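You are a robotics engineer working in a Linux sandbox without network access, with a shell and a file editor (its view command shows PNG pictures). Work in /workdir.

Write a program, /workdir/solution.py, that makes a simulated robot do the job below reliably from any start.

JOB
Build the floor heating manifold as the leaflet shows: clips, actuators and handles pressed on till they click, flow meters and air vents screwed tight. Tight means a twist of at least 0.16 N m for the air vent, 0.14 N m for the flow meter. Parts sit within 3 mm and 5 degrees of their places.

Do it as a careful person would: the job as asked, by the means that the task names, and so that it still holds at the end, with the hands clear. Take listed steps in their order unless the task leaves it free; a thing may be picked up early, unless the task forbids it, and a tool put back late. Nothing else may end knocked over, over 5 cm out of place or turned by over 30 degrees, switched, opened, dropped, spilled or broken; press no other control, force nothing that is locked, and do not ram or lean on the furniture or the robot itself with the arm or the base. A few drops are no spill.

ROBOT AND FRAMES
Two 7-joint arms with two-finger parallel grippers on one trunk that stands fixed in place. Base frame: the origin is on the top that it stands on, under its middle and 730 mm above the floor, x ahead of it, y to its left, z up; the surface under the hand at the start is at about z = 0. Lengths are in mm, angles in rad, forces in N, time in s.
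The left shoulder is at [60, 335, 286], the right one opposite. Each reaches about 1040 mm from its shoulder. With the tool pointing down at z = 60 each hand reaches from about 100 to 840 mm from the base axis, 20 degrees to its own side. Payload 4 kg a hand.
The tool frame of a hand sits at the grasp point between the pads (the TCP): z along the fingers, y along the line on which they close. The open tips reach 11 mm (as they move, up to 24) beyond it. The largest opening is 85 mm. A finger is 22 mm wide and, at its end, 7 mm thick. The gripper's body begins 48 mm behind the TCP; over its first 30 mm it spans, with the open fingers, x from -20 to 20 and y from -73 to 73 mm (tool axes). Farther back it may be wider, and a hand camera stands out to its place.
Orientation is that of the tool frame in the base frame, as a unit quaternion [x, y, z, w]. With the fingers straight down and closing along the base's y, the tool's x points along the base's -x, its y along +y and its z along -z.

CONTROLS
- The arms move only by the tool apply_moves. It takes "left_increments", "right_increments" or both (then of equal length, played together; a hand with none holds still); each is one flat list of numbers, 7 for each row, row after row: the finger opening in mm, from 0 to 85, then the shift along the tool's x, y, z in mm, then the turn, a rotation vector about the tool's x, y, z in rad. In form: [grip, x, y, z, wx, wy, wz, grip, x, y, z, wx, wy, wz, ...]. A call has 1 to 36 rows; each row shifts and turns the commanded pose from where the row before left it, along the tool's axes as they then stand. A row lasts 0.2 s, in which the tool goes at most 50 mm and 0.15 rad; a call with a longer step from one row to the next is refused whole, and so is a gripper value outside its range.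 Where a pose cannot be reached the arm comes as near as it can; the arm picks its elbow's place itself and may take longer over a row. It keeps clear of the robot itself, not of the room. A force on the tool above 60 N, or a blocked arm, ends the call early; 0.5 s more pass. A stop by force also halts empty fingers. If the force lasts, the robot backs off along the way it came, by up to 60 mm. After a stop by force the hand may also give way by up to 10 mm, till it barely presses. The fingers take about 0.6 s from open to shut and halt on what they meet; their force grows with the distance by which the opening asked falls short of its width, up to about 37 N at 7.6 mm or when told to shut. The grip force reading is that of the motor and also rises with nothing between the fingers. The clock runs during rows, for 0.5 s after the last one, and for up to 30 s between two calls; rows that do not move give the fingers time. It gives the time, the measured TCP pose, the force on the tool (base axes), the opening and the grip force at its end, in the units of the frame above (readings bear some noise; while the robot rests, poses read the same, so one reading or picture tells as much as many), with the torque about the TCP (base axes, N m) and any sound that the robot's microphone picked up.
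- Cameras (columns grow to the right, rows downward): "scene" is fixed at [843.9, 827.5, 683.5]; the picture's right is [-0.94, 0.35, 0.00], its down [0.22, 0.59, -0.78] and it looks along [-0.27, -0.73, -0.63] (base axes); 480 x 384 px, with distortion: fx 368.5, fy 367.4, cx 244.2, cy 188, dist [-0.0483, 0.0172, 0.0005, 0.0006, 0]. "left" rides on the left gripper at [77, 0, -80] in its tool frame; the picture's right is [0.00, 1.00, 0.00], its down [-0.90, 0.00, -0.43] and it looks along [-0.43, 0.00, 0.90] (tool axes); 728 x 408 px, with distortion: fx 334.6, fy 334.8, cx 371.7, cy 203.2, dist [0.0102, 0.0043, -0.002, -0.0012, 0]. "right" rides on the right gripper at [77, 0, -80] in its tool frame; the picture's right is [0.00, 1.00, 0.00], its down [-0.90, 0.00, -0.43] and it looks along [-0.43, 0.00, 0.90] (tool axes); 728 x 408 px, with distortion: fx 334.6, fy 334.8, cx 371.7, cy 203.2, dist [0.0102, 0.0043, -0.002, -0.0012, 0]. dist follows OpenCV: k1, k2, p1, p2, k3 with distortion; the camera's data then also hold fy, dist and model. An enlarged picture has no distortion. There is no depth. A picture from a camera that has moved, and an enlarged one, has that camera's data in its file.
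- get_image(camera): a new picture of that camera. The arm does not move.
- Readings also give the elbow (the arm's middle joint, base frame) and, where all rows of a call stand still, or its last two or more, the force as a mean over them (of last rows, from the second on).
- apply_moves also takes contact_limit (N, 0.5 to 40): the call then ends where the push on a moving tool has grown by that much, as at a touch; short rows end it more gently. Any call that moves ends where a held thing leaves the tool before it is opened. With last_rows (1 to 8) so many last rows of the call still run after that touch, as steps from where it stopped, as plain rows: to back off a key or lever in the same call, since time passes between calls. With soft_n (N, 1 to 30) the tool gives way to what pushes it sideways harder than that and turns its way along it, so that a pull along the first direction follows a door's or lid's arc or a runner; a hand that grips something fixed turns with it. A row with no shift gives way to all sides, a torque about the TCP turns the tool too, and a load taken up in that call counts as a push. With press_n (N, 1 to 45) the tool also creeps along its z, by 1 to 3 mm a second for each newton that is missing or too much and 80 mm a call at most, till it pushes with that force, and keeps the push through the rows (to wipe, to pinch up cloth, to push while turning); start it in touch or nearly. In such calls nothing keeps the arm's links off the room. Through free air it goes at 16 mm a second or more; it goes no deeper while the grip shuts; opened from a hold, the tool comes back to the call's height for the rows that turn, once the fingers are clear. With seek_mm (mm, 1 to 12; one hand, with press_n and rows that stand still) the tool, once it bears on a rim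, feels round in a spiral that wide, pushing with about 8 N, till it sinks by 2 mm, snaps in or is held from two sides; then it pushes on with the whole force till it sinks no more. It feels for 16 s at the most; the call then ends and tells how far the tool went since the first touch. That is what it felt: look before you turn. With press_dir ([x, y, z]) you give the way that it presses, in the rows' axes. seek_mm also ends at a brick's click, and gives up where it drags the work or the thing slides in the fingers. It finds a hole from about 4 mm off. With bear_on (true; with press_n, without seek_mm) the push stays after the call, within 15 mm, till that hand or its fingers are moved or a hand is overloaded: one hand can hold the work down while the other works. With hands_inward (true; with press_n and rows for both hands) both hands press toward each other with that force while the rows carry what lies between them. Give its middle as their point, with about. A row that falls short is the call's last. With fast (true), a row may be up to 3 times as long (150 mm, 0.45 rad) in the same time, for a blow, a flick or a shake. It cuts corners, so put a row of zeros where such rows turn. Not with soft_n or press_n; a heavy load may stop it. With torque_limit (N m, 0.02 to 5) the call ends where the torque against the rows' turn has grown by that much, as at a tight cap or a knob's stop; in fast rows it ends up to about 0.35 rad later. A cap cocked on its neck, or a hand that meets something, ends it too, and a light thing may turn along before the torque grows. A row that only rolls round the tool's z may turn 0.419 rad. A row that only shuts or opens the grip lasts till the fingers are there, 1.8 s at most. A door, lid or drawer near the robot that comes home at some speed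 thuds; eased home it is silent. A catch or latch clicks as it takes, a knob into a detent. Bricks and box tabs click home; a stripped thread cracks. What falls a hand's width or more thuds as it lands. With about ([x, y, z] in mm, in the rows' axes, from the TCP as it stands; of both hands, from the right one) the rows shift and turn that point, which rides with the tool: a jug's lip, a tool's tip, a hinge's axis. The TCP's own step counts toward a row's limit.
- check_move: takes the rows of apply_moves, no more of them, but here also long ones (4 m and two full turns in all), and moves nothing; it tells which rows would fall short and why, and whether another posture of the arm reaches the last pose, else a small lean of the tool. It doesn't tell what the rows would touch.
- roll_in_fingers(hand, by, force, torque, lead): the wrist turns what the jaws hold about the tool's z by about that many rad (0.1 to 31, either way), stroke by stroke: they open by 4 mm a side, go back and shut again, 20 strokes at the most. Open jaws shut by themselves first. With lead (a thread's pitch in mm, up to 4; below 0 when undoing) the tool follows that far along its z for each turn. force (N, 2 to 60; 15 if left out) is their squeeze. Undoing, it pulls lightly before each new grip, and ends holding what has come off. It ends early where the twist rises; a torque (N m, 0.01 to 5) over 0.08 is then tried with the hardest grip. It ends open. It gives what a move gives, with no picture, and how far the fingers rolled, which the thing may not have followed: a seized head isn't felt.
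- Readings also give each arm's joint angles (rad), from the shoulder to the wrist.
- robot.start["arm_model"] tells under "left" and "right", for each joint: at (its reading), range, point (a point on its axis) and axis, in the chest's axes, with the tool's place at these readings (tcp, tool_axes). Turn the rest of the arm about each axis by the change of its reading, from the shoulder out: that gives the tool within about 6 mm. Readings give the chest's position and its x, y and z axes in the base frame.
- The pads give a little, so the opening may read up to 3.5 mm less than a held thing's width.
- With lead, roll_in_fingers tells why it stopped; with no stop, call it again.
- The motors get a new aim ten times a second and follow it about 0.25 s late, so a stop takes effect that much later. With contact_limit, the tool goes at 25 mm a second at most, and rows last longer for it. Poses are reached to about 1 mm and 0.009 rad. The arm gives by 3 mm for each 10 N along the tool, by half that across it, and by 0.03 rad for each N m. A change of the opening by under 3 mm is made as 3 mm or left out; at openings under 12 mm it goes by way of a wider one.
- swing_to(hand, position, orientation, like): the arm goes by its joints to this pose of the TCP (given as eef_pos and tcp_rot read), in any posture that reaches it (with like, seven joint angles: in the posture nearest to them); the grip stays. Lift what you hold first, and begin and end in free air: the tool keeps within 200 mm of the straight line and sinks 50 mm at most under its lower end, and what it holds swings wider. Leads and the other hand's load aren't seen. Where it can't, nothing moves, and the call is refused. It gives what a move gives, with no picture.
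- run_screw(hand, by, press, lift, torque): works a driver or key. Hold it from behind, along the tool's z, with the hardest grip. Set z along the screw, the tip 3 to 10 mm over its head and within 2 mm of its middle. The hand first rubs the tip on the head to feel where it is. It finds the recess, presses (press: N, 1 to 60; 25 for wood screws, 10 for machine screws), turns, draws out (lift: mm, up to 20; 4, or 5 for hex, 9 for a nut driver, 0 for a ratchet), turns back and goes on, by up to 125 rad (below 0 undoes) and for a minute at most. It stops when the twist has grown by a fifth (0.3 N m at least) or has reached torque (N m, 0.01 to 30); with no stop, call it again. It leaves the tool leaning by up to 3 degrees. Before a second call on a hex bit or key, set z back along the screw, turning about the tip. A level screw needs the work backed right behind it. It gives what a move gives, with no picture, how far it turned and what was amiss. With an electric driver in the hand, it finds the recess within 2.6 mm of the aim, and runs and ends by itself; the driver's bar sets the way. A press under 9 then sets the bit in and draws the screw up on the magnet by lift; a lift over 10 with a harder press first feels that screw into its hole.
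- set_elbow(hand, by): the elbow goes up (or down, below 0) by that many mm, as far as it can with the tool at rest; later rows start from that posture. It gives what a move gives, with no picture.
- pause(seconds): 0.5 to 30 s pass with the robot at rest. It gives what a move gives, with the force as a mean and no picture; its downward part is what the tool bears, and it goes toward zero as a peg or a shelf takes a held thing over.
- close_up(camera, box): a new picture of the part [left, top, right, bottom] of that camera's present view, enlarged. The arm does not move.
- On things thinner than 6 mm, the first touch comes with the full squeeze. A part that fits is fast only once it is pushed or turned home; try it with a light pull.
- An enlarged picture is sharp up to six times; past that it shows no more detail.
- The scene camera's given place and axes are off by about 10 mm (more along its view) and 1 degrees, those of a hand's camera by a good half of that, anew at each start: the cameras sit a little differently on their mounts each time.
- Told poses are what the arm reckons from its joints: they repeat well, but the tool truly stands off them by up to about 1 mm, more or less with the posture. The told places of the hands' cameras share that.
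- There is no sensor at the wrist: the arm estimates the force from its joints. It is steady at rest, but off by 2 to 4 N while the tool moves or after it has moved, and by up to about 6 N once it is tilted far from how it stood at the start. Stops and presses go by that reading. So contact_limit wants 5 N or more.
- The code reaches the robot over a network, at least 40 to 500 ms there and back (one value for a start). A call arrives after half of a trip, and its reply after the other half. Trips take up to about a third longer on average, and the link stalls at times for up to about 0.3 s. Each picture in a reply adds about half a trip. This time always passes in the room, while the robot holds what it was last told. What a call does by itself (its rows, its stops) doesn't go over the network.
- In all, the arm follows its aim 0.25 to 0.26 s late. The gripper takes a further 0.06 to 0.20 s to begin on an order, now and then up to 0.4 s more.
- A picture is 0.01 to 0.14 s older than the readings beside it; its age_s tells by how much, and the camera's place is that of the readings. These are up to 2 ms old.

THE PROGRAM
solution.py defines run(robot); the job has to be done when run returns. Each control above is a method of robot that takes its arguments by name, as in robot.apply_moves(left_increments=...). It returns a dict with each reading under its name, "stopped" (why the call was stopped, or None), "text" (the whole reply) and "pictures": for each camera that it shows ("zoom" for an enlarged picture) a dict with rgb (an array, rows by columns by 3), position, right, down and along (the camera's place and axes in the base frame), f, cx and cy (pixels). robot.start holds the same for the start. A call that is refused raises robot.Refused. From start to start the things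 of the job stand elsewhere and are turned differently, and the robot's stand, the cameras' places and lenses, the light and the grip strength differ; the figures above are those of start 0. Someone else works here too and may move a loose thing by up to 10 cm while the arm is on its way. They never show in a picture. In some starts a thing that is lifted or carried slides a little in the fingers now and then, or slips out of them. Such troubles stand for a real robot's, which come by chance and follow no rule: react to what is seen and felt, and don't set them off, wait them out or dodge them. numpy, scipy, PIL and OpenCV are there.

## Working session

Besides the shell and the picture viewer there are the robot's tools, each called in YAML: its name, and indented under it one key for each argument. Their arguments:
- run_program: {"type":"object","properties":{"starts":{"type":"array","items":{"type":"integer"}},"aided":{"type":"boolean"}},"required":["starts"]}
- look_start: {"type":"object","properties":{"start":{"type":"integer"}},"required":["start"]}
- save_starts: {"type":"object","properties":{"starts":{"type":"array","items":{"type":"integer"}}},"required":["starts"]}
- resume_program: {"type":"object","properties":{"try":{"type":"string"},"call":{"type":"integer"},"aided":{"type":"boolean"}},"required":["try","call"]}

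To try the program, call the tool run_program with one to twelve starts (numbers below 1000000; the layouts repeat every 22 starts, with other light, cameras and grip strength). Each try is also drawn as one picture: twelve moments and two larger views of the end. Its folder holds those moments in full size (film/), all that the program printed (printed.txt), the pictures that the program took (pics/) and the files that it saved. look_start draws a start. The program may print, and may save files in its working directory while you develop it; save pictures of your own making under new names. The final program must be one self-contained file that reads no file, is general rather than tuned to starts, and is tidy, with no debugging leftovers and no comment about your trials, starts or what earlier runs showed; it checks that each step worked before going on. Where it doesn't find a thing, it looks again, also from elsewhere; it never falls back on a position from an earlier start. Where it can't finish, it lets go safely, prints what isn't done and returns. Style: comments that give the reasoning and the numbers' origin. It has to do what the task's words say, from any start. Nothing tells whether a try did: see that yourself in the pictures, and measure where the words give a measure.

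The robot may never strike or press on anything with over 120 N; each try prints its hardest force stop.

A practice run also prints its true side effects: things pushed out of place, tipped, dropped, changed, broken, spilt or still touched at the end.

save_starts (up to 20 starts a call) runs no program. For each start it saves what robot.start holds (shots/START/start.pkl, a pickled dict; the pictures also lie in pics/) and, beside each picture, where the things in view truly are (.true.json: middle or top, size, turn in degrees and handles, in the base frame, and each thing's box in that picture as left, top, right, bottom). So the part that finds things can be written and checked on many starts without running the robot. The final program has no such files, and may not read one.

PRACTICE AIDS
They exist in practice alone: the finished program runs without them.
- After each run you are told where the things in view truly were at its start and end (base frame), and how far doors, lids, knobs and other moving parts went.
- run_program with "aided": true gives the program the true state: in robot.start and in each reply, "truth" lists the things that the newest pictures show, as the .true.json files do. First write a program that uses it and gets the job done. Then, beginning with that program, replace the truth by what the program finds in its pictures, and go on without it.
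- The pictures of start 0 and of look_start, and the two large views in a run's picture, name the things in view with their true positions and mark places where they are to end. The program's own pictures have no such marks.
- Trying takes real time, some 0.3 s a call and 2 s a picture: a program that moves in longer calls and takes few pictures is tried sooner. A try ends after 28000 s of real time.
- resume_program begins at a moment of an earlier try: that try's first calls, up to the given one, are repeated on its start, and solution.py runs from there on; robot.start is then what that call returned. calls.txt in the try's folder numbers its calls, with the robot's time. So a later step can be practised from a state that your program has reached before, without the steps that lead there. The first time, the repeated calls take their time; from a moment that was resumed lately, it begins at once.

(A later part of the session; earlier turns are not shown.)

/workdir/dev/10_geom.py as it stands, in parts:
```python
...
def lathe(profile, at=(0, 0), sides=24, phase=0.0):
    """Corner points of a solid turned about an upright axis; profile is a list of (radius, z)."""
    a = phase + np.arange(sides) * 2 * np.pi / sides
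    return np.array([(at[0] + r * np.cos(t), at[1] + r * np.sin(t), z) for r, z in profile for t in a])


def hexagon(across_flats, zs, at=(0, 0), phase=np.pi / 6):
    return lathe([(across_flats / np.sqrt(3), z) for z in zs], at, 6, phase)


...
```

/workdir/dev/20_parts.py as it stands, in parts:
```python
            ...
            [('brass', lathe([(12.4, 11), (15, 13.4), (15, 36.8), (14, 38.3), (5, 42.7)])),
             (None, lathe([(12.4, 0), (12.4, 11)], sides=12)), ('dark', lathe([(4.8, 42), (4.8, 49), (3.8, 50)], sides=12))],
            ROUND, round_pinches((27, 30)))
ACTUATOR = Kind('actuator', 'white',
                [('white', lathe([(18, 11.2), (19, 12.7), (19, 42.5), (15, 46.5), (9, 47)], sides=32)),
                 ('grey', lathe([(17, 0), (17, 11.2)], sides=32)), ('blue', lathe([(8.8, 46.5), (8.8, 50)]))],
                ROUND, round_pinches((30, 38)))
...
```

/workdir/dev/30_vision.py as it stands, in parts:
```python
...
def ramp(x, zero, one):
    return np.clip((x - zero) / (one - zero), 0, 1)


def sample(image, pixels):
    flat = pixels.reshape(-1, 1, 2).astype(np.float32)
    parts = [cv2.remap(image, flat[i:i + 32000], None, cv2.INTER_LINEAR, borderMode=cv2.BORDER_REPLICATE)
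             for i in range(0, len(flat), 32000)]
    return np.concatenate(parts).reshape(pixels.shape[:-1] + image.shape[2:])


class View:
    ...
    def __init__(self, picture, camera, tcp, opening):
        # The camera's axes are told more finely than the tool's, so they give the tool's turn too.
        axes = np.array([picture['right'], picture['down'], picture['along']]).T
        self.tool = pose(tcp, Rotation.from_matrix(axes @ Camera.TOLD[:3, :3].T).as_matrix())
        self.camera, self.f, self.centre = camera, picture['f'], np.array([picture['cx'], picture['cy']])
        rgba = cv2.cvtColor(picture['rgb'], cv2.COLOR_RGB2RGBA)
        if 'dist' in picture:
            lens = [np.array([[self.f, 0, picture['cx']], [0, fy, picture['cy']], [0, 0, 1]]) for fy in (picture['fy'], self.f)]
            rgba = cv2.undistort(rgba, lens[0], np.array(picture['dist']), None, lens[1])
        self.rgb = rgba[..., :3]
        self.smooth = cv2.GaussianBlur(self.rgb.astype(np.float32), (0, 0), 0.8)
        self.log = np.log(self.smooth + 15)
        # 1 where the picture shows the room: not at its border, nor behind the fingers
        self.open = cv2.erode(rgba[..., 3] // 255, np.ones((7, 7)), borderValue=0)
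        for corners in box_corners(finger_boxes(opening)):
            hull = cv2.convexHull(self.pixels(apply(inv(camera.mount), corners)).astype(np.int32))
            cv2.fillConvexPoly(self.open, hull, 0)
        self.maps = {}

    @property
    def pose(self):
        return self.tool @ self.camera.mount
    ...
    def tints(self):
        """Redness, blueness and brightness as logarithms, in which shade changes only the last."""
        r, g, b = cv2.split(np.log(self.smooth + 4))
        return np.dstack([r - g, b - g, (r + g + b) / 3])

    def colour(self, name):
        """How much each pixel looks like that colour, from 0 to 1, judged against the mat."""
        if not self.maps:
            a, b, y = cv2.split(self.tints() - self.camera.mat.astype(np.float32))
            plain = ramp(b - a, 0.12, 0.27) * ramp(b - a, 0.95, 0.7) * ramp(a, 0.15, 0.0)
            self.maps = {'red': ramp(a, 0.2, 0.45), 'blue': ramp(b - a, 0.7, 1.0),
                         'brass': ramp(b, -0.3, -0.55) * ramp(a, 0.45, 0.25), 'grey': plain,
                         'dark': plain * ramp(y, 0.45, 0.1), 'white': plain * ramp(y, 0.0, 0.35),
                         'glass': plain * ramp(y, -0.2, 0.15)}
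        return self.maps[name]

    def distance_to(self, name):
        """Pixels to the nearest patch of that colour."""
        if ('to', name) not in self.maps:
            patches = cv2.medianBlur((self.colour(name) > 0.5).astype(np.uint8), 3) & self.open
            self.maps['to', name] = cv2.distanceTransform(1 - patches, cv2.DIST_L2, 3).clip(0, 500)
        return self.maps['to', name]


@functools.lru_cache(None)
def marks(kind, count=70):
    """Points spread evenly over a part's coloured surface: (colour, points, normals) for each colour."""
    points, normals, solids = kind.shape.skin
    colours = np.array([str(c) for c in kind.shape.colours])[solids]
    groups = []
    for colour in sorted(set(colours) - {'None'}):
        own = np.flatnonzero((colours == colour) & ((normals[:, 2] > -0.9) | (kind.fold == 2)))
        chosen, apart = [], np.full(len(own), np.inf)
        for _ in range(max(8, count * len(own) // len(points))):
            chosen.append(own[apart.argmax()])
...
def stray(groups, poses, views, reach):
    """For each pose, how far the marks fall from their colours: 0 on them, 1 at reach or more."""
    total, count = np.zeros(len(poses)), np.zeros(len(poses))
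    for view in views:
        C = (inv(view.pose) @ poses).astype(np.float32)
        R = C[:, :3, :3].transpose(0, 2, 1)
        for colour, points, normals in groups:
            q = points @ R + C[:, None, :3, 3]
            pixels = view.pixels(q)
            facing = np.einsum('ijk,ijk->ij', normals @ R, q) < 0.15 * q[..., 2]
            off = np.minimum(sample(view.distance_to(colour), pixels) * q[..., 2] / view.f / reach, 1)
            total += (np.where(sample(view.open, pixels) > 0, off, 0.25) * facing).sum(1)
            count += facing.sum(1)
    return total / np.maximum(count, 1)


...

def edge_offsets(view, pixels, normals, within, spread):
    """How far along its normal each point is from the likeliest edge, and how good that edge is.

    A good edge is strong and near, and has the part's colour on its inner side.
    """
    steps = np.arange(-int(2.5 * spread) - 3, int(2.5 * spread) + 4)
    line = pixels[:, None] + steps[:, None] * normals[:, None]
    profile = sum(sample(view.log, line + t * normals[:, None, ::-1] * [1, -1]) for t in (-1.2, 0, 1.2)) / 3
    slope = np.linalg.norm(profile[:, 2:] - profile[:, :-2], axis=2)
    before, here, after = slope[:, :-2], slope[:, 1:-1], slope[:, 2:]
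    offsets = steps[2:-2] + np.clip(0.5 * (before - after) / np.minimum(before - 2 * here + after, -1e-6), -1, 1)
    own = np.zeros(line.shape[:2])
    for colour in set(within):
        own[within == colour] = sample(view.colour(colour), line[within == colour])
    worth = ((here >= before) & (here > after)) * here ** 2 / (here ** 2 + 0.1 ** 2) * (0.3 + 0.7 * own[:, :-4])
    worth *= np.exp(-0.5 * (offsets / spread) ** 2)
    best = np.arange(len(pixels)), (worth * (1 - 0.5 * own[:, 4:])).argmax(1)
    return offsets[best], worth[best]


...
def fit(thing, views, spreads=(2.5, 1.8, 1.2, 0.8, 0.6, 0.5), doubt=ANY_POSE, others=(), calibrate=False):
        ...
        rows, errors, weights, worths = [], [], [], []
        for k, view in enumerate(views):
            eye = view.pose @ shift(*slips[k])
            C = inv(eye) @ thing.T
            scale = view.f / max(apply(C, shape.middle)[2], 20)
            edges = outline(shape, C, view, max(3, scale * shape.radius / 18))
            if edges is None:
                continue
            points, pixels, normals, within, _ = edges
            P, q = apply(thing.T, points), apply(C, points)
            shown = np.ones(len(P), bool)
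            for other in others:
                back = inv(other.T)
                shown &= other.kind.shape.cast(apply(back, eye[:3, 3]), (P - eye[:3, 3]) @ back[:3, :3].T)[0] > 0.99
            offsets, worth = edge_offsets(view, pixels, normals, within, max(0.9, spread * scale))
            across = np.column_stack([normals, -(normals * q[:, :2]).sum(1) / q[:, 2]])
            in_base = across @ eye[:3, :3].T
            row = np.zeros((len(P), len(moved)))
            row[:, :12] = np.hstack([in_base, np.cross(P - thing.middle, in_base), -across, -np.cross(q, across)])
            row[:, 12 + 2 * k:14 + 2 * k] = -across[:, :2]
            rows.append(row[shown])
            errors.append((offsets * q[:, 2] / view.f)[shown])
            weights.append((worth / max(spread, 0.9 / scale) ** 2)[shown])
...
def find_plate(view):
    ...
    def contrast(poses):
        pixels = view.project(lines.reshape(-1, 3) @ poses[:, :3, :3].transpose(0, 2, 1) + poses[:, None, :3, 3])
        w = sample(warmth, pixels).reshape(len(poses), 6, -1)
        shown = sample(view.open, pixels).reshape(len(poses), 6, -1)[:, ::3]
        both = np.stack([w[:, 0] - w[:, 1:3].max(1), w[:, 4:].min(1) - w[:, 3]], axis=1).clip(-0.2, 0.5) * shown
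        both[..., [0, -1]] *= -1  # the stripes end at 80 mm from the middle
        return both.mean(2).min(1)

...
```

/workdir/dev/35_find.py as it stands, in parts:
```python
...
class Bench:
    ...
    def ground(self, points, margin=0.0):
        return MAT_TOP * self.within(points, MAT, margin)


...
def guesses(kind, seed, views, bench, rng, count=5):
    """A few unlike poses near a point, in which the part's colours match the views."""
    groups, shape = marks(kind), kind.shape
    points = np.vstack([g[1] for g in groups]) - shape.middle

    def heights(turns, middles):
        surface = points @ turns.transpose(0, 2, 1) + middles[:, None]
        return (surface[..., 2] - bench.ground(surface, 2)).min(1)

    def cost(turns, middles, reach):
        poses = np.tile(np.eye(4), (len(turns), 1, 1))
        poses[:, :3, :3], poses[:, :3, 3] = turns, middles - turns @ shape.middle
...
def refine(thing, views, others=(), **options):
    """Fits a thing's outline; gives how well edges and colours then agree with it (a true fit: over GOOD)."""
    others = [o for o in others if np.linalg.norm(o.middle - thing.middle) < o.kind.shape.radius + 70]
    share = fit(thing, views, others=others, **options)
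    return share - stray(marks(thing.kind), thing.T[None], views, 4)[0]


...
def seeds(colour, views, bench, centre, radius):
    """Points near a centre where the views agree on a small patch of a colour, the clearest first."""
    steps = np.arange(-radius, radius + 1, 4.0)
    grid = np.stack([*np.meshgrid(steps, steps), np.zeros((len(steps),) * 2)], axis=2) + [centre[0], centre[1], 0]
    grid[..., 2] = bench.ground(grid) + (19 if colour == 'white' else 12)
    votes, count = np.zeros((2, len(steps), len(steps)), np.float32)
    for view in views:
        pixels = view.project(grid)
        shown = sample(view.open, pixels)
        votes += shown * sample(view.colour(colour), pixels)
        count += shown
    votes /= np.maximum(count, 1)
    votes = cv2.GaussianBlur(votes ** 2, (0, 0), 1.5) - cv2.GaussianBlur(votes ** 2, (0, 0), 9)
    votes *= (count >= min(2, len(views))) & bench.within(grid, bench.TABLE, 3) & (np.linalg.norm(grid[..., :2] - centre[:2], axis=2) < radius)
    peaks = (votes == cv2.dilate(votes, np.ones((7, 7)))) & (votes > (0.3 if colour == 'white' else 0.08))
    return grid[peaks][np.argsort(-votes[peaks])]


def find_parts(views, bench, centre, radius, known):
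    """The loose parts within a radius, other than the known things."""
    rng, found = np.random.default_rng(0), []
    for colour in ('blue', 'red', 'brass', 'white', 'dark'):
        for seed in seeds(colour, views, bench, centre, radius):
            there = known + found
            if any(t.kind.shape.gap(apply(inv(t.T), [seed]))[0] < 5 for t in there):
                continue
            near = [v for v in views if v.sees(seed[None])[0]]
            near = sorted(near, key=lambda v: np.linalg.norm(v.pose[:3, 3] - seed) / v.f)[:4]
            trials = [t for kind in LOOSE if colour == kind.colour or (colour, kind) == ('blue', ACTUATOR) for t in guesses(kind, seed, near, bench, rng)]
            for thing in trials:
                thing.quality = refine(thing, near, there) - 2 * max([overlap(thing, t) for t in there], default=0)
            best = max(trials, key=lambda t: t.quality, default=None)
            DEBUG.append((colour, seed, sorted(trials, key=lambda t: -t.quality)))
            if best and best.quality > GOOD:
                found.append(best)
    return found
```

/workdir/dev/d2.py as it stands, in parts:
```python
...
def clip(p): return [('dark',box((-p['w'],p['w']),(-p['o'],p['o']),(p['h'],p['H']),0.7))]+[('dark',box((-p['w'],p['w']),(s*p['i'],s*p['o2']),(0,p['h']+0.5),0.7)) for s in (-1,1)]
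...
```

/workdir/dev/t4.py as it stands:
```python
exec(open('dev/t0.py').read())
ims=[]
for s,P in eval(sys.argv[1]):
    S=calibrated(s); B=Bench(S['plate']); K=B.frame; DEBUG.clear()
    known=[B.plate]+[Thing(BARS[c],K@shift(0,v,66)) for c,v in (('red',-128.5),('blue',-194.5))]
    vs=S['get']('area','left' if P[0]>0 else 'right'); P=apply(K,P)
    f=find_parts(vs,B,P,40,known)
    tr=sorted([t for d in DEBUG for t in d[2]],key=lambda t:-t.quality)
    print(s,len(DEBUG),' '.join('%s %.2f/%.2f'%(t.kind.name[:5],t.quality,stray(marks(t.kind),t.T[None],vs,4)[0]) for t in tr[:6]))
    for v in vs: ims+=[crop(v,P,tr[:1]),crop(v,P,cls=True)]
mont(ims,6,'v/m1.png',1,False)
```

View /workdir/v/m1.png

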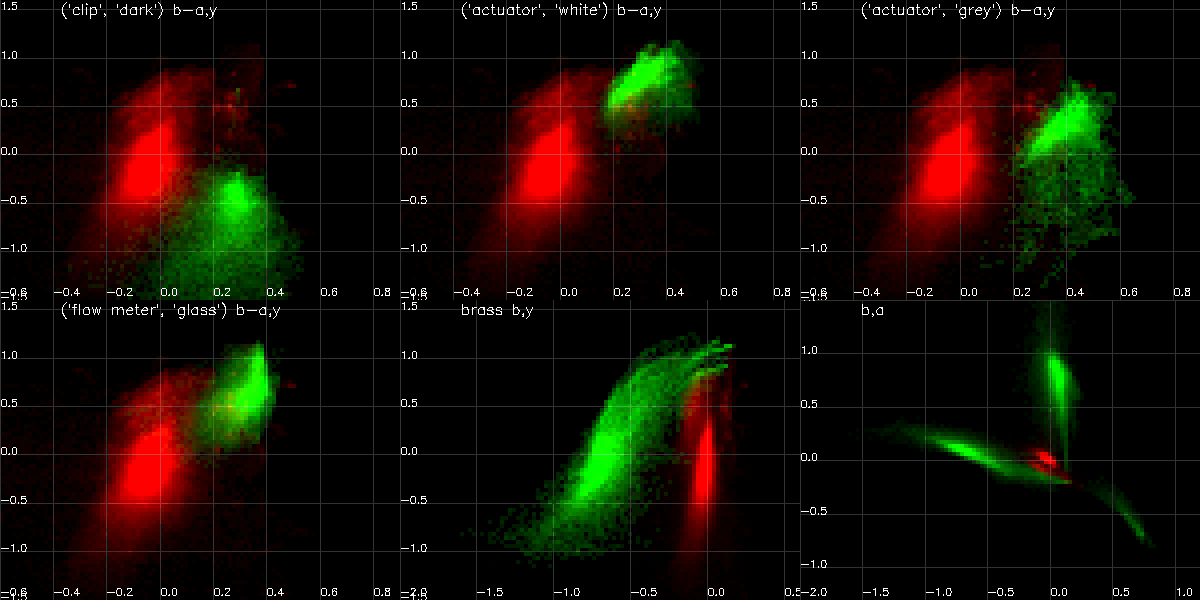

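```bash
cd /workdir; python3 - <<'EOF'
s=open('dev/30_vision.py').read()
i=s.index("            a, b, y = cv2.split(self.tints() - self.camera"); j=s.index("@functools.lru_cache(None)\ndef marks")
s=s[:i]+'''            a, b, y = cv2.split(self.tints() - self.camera.mat.astype(np.float32))
            # Grey things are cooler than the mat and the wood; shade is a little warmer than light.
            cool = b - a - 0.22 * np.minimum(y, 0)
            plain = ramp(cool, 0.11, 0.24) * ramp(b - a, 0.95, 0.7) * ramp(a, 0.2, 0.08)
            brass = ramp(b, -0.2, -0.38) * ramp(a - 0.3 * y + 0.2 * b, 0.45, 0.25)
            self.maps = {'red': ramp(a + 0.3 * b, 0.2, 0.45), 'blue': ramp(b - a, 0.7, 1.0), 'grey': plain,
                         'brass': cv2.morphologyEx(brass, cv2.MORPH_CLOSE, np.ones((2 * int(4 * self.scale) + 1,) * 2)),
                         'dark': plain * ramp(y, 0.2, -0.1), 'white': plain * ramp(y, 0.1, 0.4),
                         'glass': plain * ramp(y, -0.25, 0.05)}
        return self.maps[name]

    def patches(self, name):
        """Where the picture can tell of a part in that colour, and the pixels to its nearest patch.

        It can't on expanses of that colour wider than any part, such as the floor.
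        """
        if (name,) not in self.maps:
            patches = cv2.medianBlur((self.colour(name) > 0.5).astype(np.uint8), 3) & self.open
            inside = cv2.distanceTransform(patches | (1 - self.open), cv2.DIST_L2, 3)
            cores = (inside > 34 * self.scale).astype(np.uint8) & patches
            expanse = (cv2.distanceTransform(1 - cores, cv2.DIST_L2, 3) < 37 * self.scale).astype(np.uint8) & patches
            self.maps[name,] = self.open - expanse, cv2.distanceTransform(1 - patches + expanse, cv2.DIST_L2, 3).clip(0, 500)
        return self.maps[name,]


'''+s[j:]
s=s.replace('''        self.maps = {}

    @property
    def pose''','''        self.scale = self.f / max(self.pose[2, 3] - 30, 80)  # pixels for a mm on the mat, at most
        self.maps = {}

    @property
    def pose''')
s=s.replace('''            off = np.minimum(sample(view.distance_to(colour), pixels) * q[..., 2] / view.f / reach, 1)
            total += (np.where(sample(view.open, pixels) > 0, off, 0.25) * facing).sum(1)''','''            telling, distance = (sample(image, pixels) for image in view.patches(colour))
            off = np.minimum(distance * q[..., 2] / view.f / reach, 1)
            total += (np.where(telling > 0, off, 0.35) * facing).sum(1)''')
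s=s.replace("here ** 2 / (here ** 2 + 0.1 ** 2)","here ** 2 / (here ** 2 + 0.06 ** 2)")
s=s.replace('''    best = np.arange(len(pixels)), (worth * (1 - 0.5 * own[:, 4:])).argmax(1)
''','''    worth *= 1 - 0.5 * own[:, 4:] * apart[:, None]
    best = np.arange(len(pixels)), worth.argmax(1)
''').replace("def edge_offsets(view, pixels, normals, within, spread):","def edge_offsets(view, pixels, normals, within, apart, spread):")
s=s.replace("points, pixels, normals, within, _ = edges","points, pixels, normals, within, beyond = edges").replace("edge_offsets(view, pixels, normals, within, max","edge_offsets(view, pixels, normals, within, beyond == 'room', max")
s=s.replace("has the part's colour on its inner side.","has the part's colour on its inner side and, where the part\n    stands apart from the room, not on its outer side.")
open('dev/30_vision.py','w').write(s)
s=open('dev/20_parts.py').read()
s=s.replace("(None, lathe([(12.4, 0), (12.4, 11)], sides=12)), ('dark', lathe","('brass', hexagon(22, (0, 11.5))), ('grey', lathe")
open('dev/20_parts.py','w').write(s)
s=open('dev/35_find.py').read()
s=s.replace("points = np.vstack([g[1] for g in groups]) - shape.middle","points = shape.corners[::1 + len(shape.corners) // 80] - shape.middle")
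s=s.replace("return share - stray(","return share - 0.7 * stray(")
s=s.replace("""        shown = sample(view.open, pixels)
""","""        shown = sample(view.patches(colour)[0], pixels)
""")
s=s.replace("grid[..., 2] = bench.ground(grid) + (19 if colour == 'white' else 12)","grid[..., 2] = bench.ground(grid) + (25 if colour == 'white' else 12)")
s=s.replace("if colour == kind.colour or (colour, kind) == ('blue', ACTUATOR) for","if colour in kind.shape.colours for")
s=s.replace("for colour in ('blue', 'red', 'brass', 'white', 'dark'):","for colour in ('white', 'blue', 'red', 'brass', 'dark'):")
open('dev/35_find.py','w').write(s)
EOF
cat > t3.sh <<'EOF'
cd /workdir; python3 dev/t3.py 5 6 7 8 9 > v/b.txt 2>&1 &  python3 dev/t3.py 0 1 2 3 4 ; wait; cat v/b.txt
EOF
export OMP_NUM_THREADS=1; sh t3.sh
```

```text
0 13s 63 seeds; extra {'blue handle': -1, 'blue thermometer': 1} q bl35 re44 fl80 fl67 fl64 fl78 ai65 ai67 ac69 ac53 ac67 ac76 bl37 re78 cl66 cl68 cl38 cl59
   rejected re20 re29 re15 cl34 cl30 cl33 cl31 cl31 cl31 cl34 cl20 cl19
     loop actuator [-482.  -43.   20.] tilt 91: e=3 dt=6 q=0.53
1 13s 58 seeds; extra {'clip': -1, 'actuator': 1, 'red handle': -1, 'red thermometer': 2} q bl35 re45 fl78 fl72 fl76 fl70 ai54 ai50 ac53 ac53 ac53 re36 ac70 re36 ac43 bl70 cl38 cl61 cl55
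   rejected cl24 cl31 cl25
     saddle clip [-258. -145.   24.] tilt 90: e=6 dt=-52 q=0.39
     saddle clip [-479. -221.   15.] tilt 180: e=127 dt=-91 q=0.62
2 13s 53 seeds; extra {'clip': 1, 'actuator': -1, 'blue handle': -1} q re44 fl77 fl81 fl79 fl80 ai64 ai65 ac71 ac66 ac66 bl35 re74 cl60 cl60 cl39 cl58 cl63
   rejected bl34 re15 bl33 re34 re30 cl18
     dial thermometer [ 317. -187.   37.] tilt 0: e=3 dt=5 q=0.45
     dial thermometer [ 247. -187.   37.] tilt 0: e=73 dt=5 q=0.45
     saddle clip [-271. -145.   24.] tilt 90: e=3 dt=-0 q=0.63
     saddle clip [-347. -212.   24.] tilt 90: e=3 dt=3 q=0.60
     saddle clip [-431. -144.   24.] tilt 90: e=3 dt=-1 q=0.61
     loop actuator [-306.  154.   18.] tilt 91: e=176 dt=-0 q=0.67
3 12s 52 seeds; extra {'clip': 1, 'blue thermometer': -1} q re36 fl56 fl71 fl67 fl55 ai52 ai38 ac72 ac67 ac68 ac77 bl87 re80 cl65 cl76 cl37 cl73 cl70
   rejected bl16 bl19 cl19 re20 re28
     dial thermometer [ 245. -188.   36.] tilt 0: e=70 dt=6 q=0.36
     air vent [269. 228.  14.] tilt 90: e=3 dt=-3 q=0.52
4 16s 68 seeds; extra {'clip': 2, 'actuator': -1, 'blue thermometer': -1} q re46 fl79 fl80 fl74 fl77 ai56 ai71 cl42 ac68 ac70 ac53 bl65 re74 cl60 cl53 cl37 cl65 cl41
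   rejected bl34 re21 re15 bl34 cl32 ac32 re16 re29 re33 cl22
     dial thermometer [ 246. -187.   36.] tilt 0: e=70 dt=3 q=0.46
     saddle clip [-378.  -75.   25.] tilt 90: e=3 dt=-1 q=0.53
     saddle clip [-468.  -85.   23.] tilt 159: e=3 dt=1 q=0.60
     loop actuator [-222.   39.   34.] tilt 91: e=81 dt=4 q=0.70
5 17s 64 seeds; extra {'clip': 1, 'red handle': -1, 'red thermometer': 1} q re45 bl35 fl79 fl74 fl75 fl59 ai55 ai61 ac64 ac69 ac72 ac73 re43 bl46 cl59 cl55 cl61 cl36 cl40
   rejected bl33 re17 re31 re33 re30 re33 ai23 cl25
     saddle clip [-264. -160.   25.] tilt 90: e=4 dt=2 q=0.56
     saddle clip [-409. -173.   25.] tilt 90: e=3 dt=-3 q=0.62
     loop actuator [-300.  -10.   34.] tilt 91: e=3 dt=5 q=0.65
6 14s 66 seeds; extra {'clip': 1, 'flow meter': -3, 'red handle': 2, 'blue thermometer': -1} q re39 re66 re46 fl75 ai61 ai62 ac68 ac68 ac53 ac77 bl80 re57 cl35 cl38 cl68 cl68 cl53
   rejected bl30 re20 re16 re18 bl32 re20 re28 re28 re30 cl15 cl23 cl16
     dial thermometer [ 245. -189.   37.] tilt 0: e=70 dt=4 q=0.40
     saddle clip [-466. -134.   17.] tilt 90: e=13 dt=24 q=0.35
     saddle clip [-415. -114.   29.] tilt 0: e=45 dt=114 q=0.35
     flow meter [ 439. -231.   12.] tilt 97: e=133 dt=-93 q=0.40
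     flow meter [ 127. -256.   12.] tilt 97: e=198 dt=-5 q=0.76
     flow meter [ 381. -136.   27.] tilt 99: e=85 dt=-95 q=0.40
7 15s 56 seeds; extra {'red handle': 1, 'red thermometer': -1, 'blue thermometer': -1} q fl78 fl37 fl73 fl76 ai47 ai55 ac82 ac72 ac78 ac75 bl77 re74 re36 cl69 cl65 cl67 cl74
   rejected re30 re15 re34 re29 re28
     dial thermometer [ 314. -189.   37.] tilt 0: e=99 dt=0 q=0.00
     dial thermometer [ 244. -189.   37.] tilt 0: e=99 dt=0 q=0.00
8 12s 56 seeds; extra {'clip': 1, 'red handle': -1, 'red thermometer': 2} q bl35 re45 fl60 fl76 fl77 fl59 ai59 ai42 cl57 ac70 ac76 ac76 ac73 re38 re41 bl69 cl68 cl68 cl63 cl64
   rejected re15 cl29 cl27
     saddle clip [-349. -127.   25.] tilt 90: e=2 dt=7 q=0.64
     flow meter [351. 198.  10.] tilt 97: e=3 dt=5 q=0.59
9 14s 70 seeds; extra {'clip': 2, 'red thermometer': -1, 'blue thermometer': -1} q fl76 fl77 fl67 fl69 ai44 ai48 ac60 ac67 ac39 ac64 bl39 re69 cl63 cl64 cl50 cl50 cl40 cl35
   rejected re27 re15 re23 cl16 re26 re16 ac34 re31 re33 cl24 cl26 cl27 cl21 cl32
     dial thermometer [ 315. -189.   36.] tilt 0: e=99 dt=0 q=0.00
     dial thermometer [ 245. -189.   36.] tilt 0: e=99 dt=0 q=0.00
```

```bash
cd /workdir; export OMP_NUM_THREADS=1; python3 dev/t4.py "[(7,(280,-189,37)),(2,(-306,154,18)),(4,(-222,39,34)),(6,(439,-231,12)),(6,(-440,-124,17)),(1,(-479,-221,15))]"
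```

```text
7 4 red t 0.32/0.31 red t 0.32/0.32 red t 0.31/0.33 red t 0.26/0.20 red t 0.22/0.23 red t 0.19/0.29
2 1 actua 0.44/0.24 actua 0.07/0.22 actua 0.06/0.21 actua 0.05/0.17 actua 0.00/0.19
4 2 actua 0.19/0.16 actua 0.15/0.20 actua 0.13/0.16 actua 0.11/0.20 actua 0.10/0.19
6 2 flow  0.51/0.22 red h 0.38/0.18 red h 0.28/0.18 red h 0.26/0.16 red h 0.24/0.19 red t 0.20/0.32
6 3 clip 0.30/0.02 clip 0.28/0.02 clip 0.27/0.04 clip 0.27/0.01 clip 0.27/0.02 clip 0.27/0.01
1 1 clip 0.25/0.24 clip 0.25/0.22 clip 0.23/0.21 clip 0.20/0.24 clip 0.09/0.26
```

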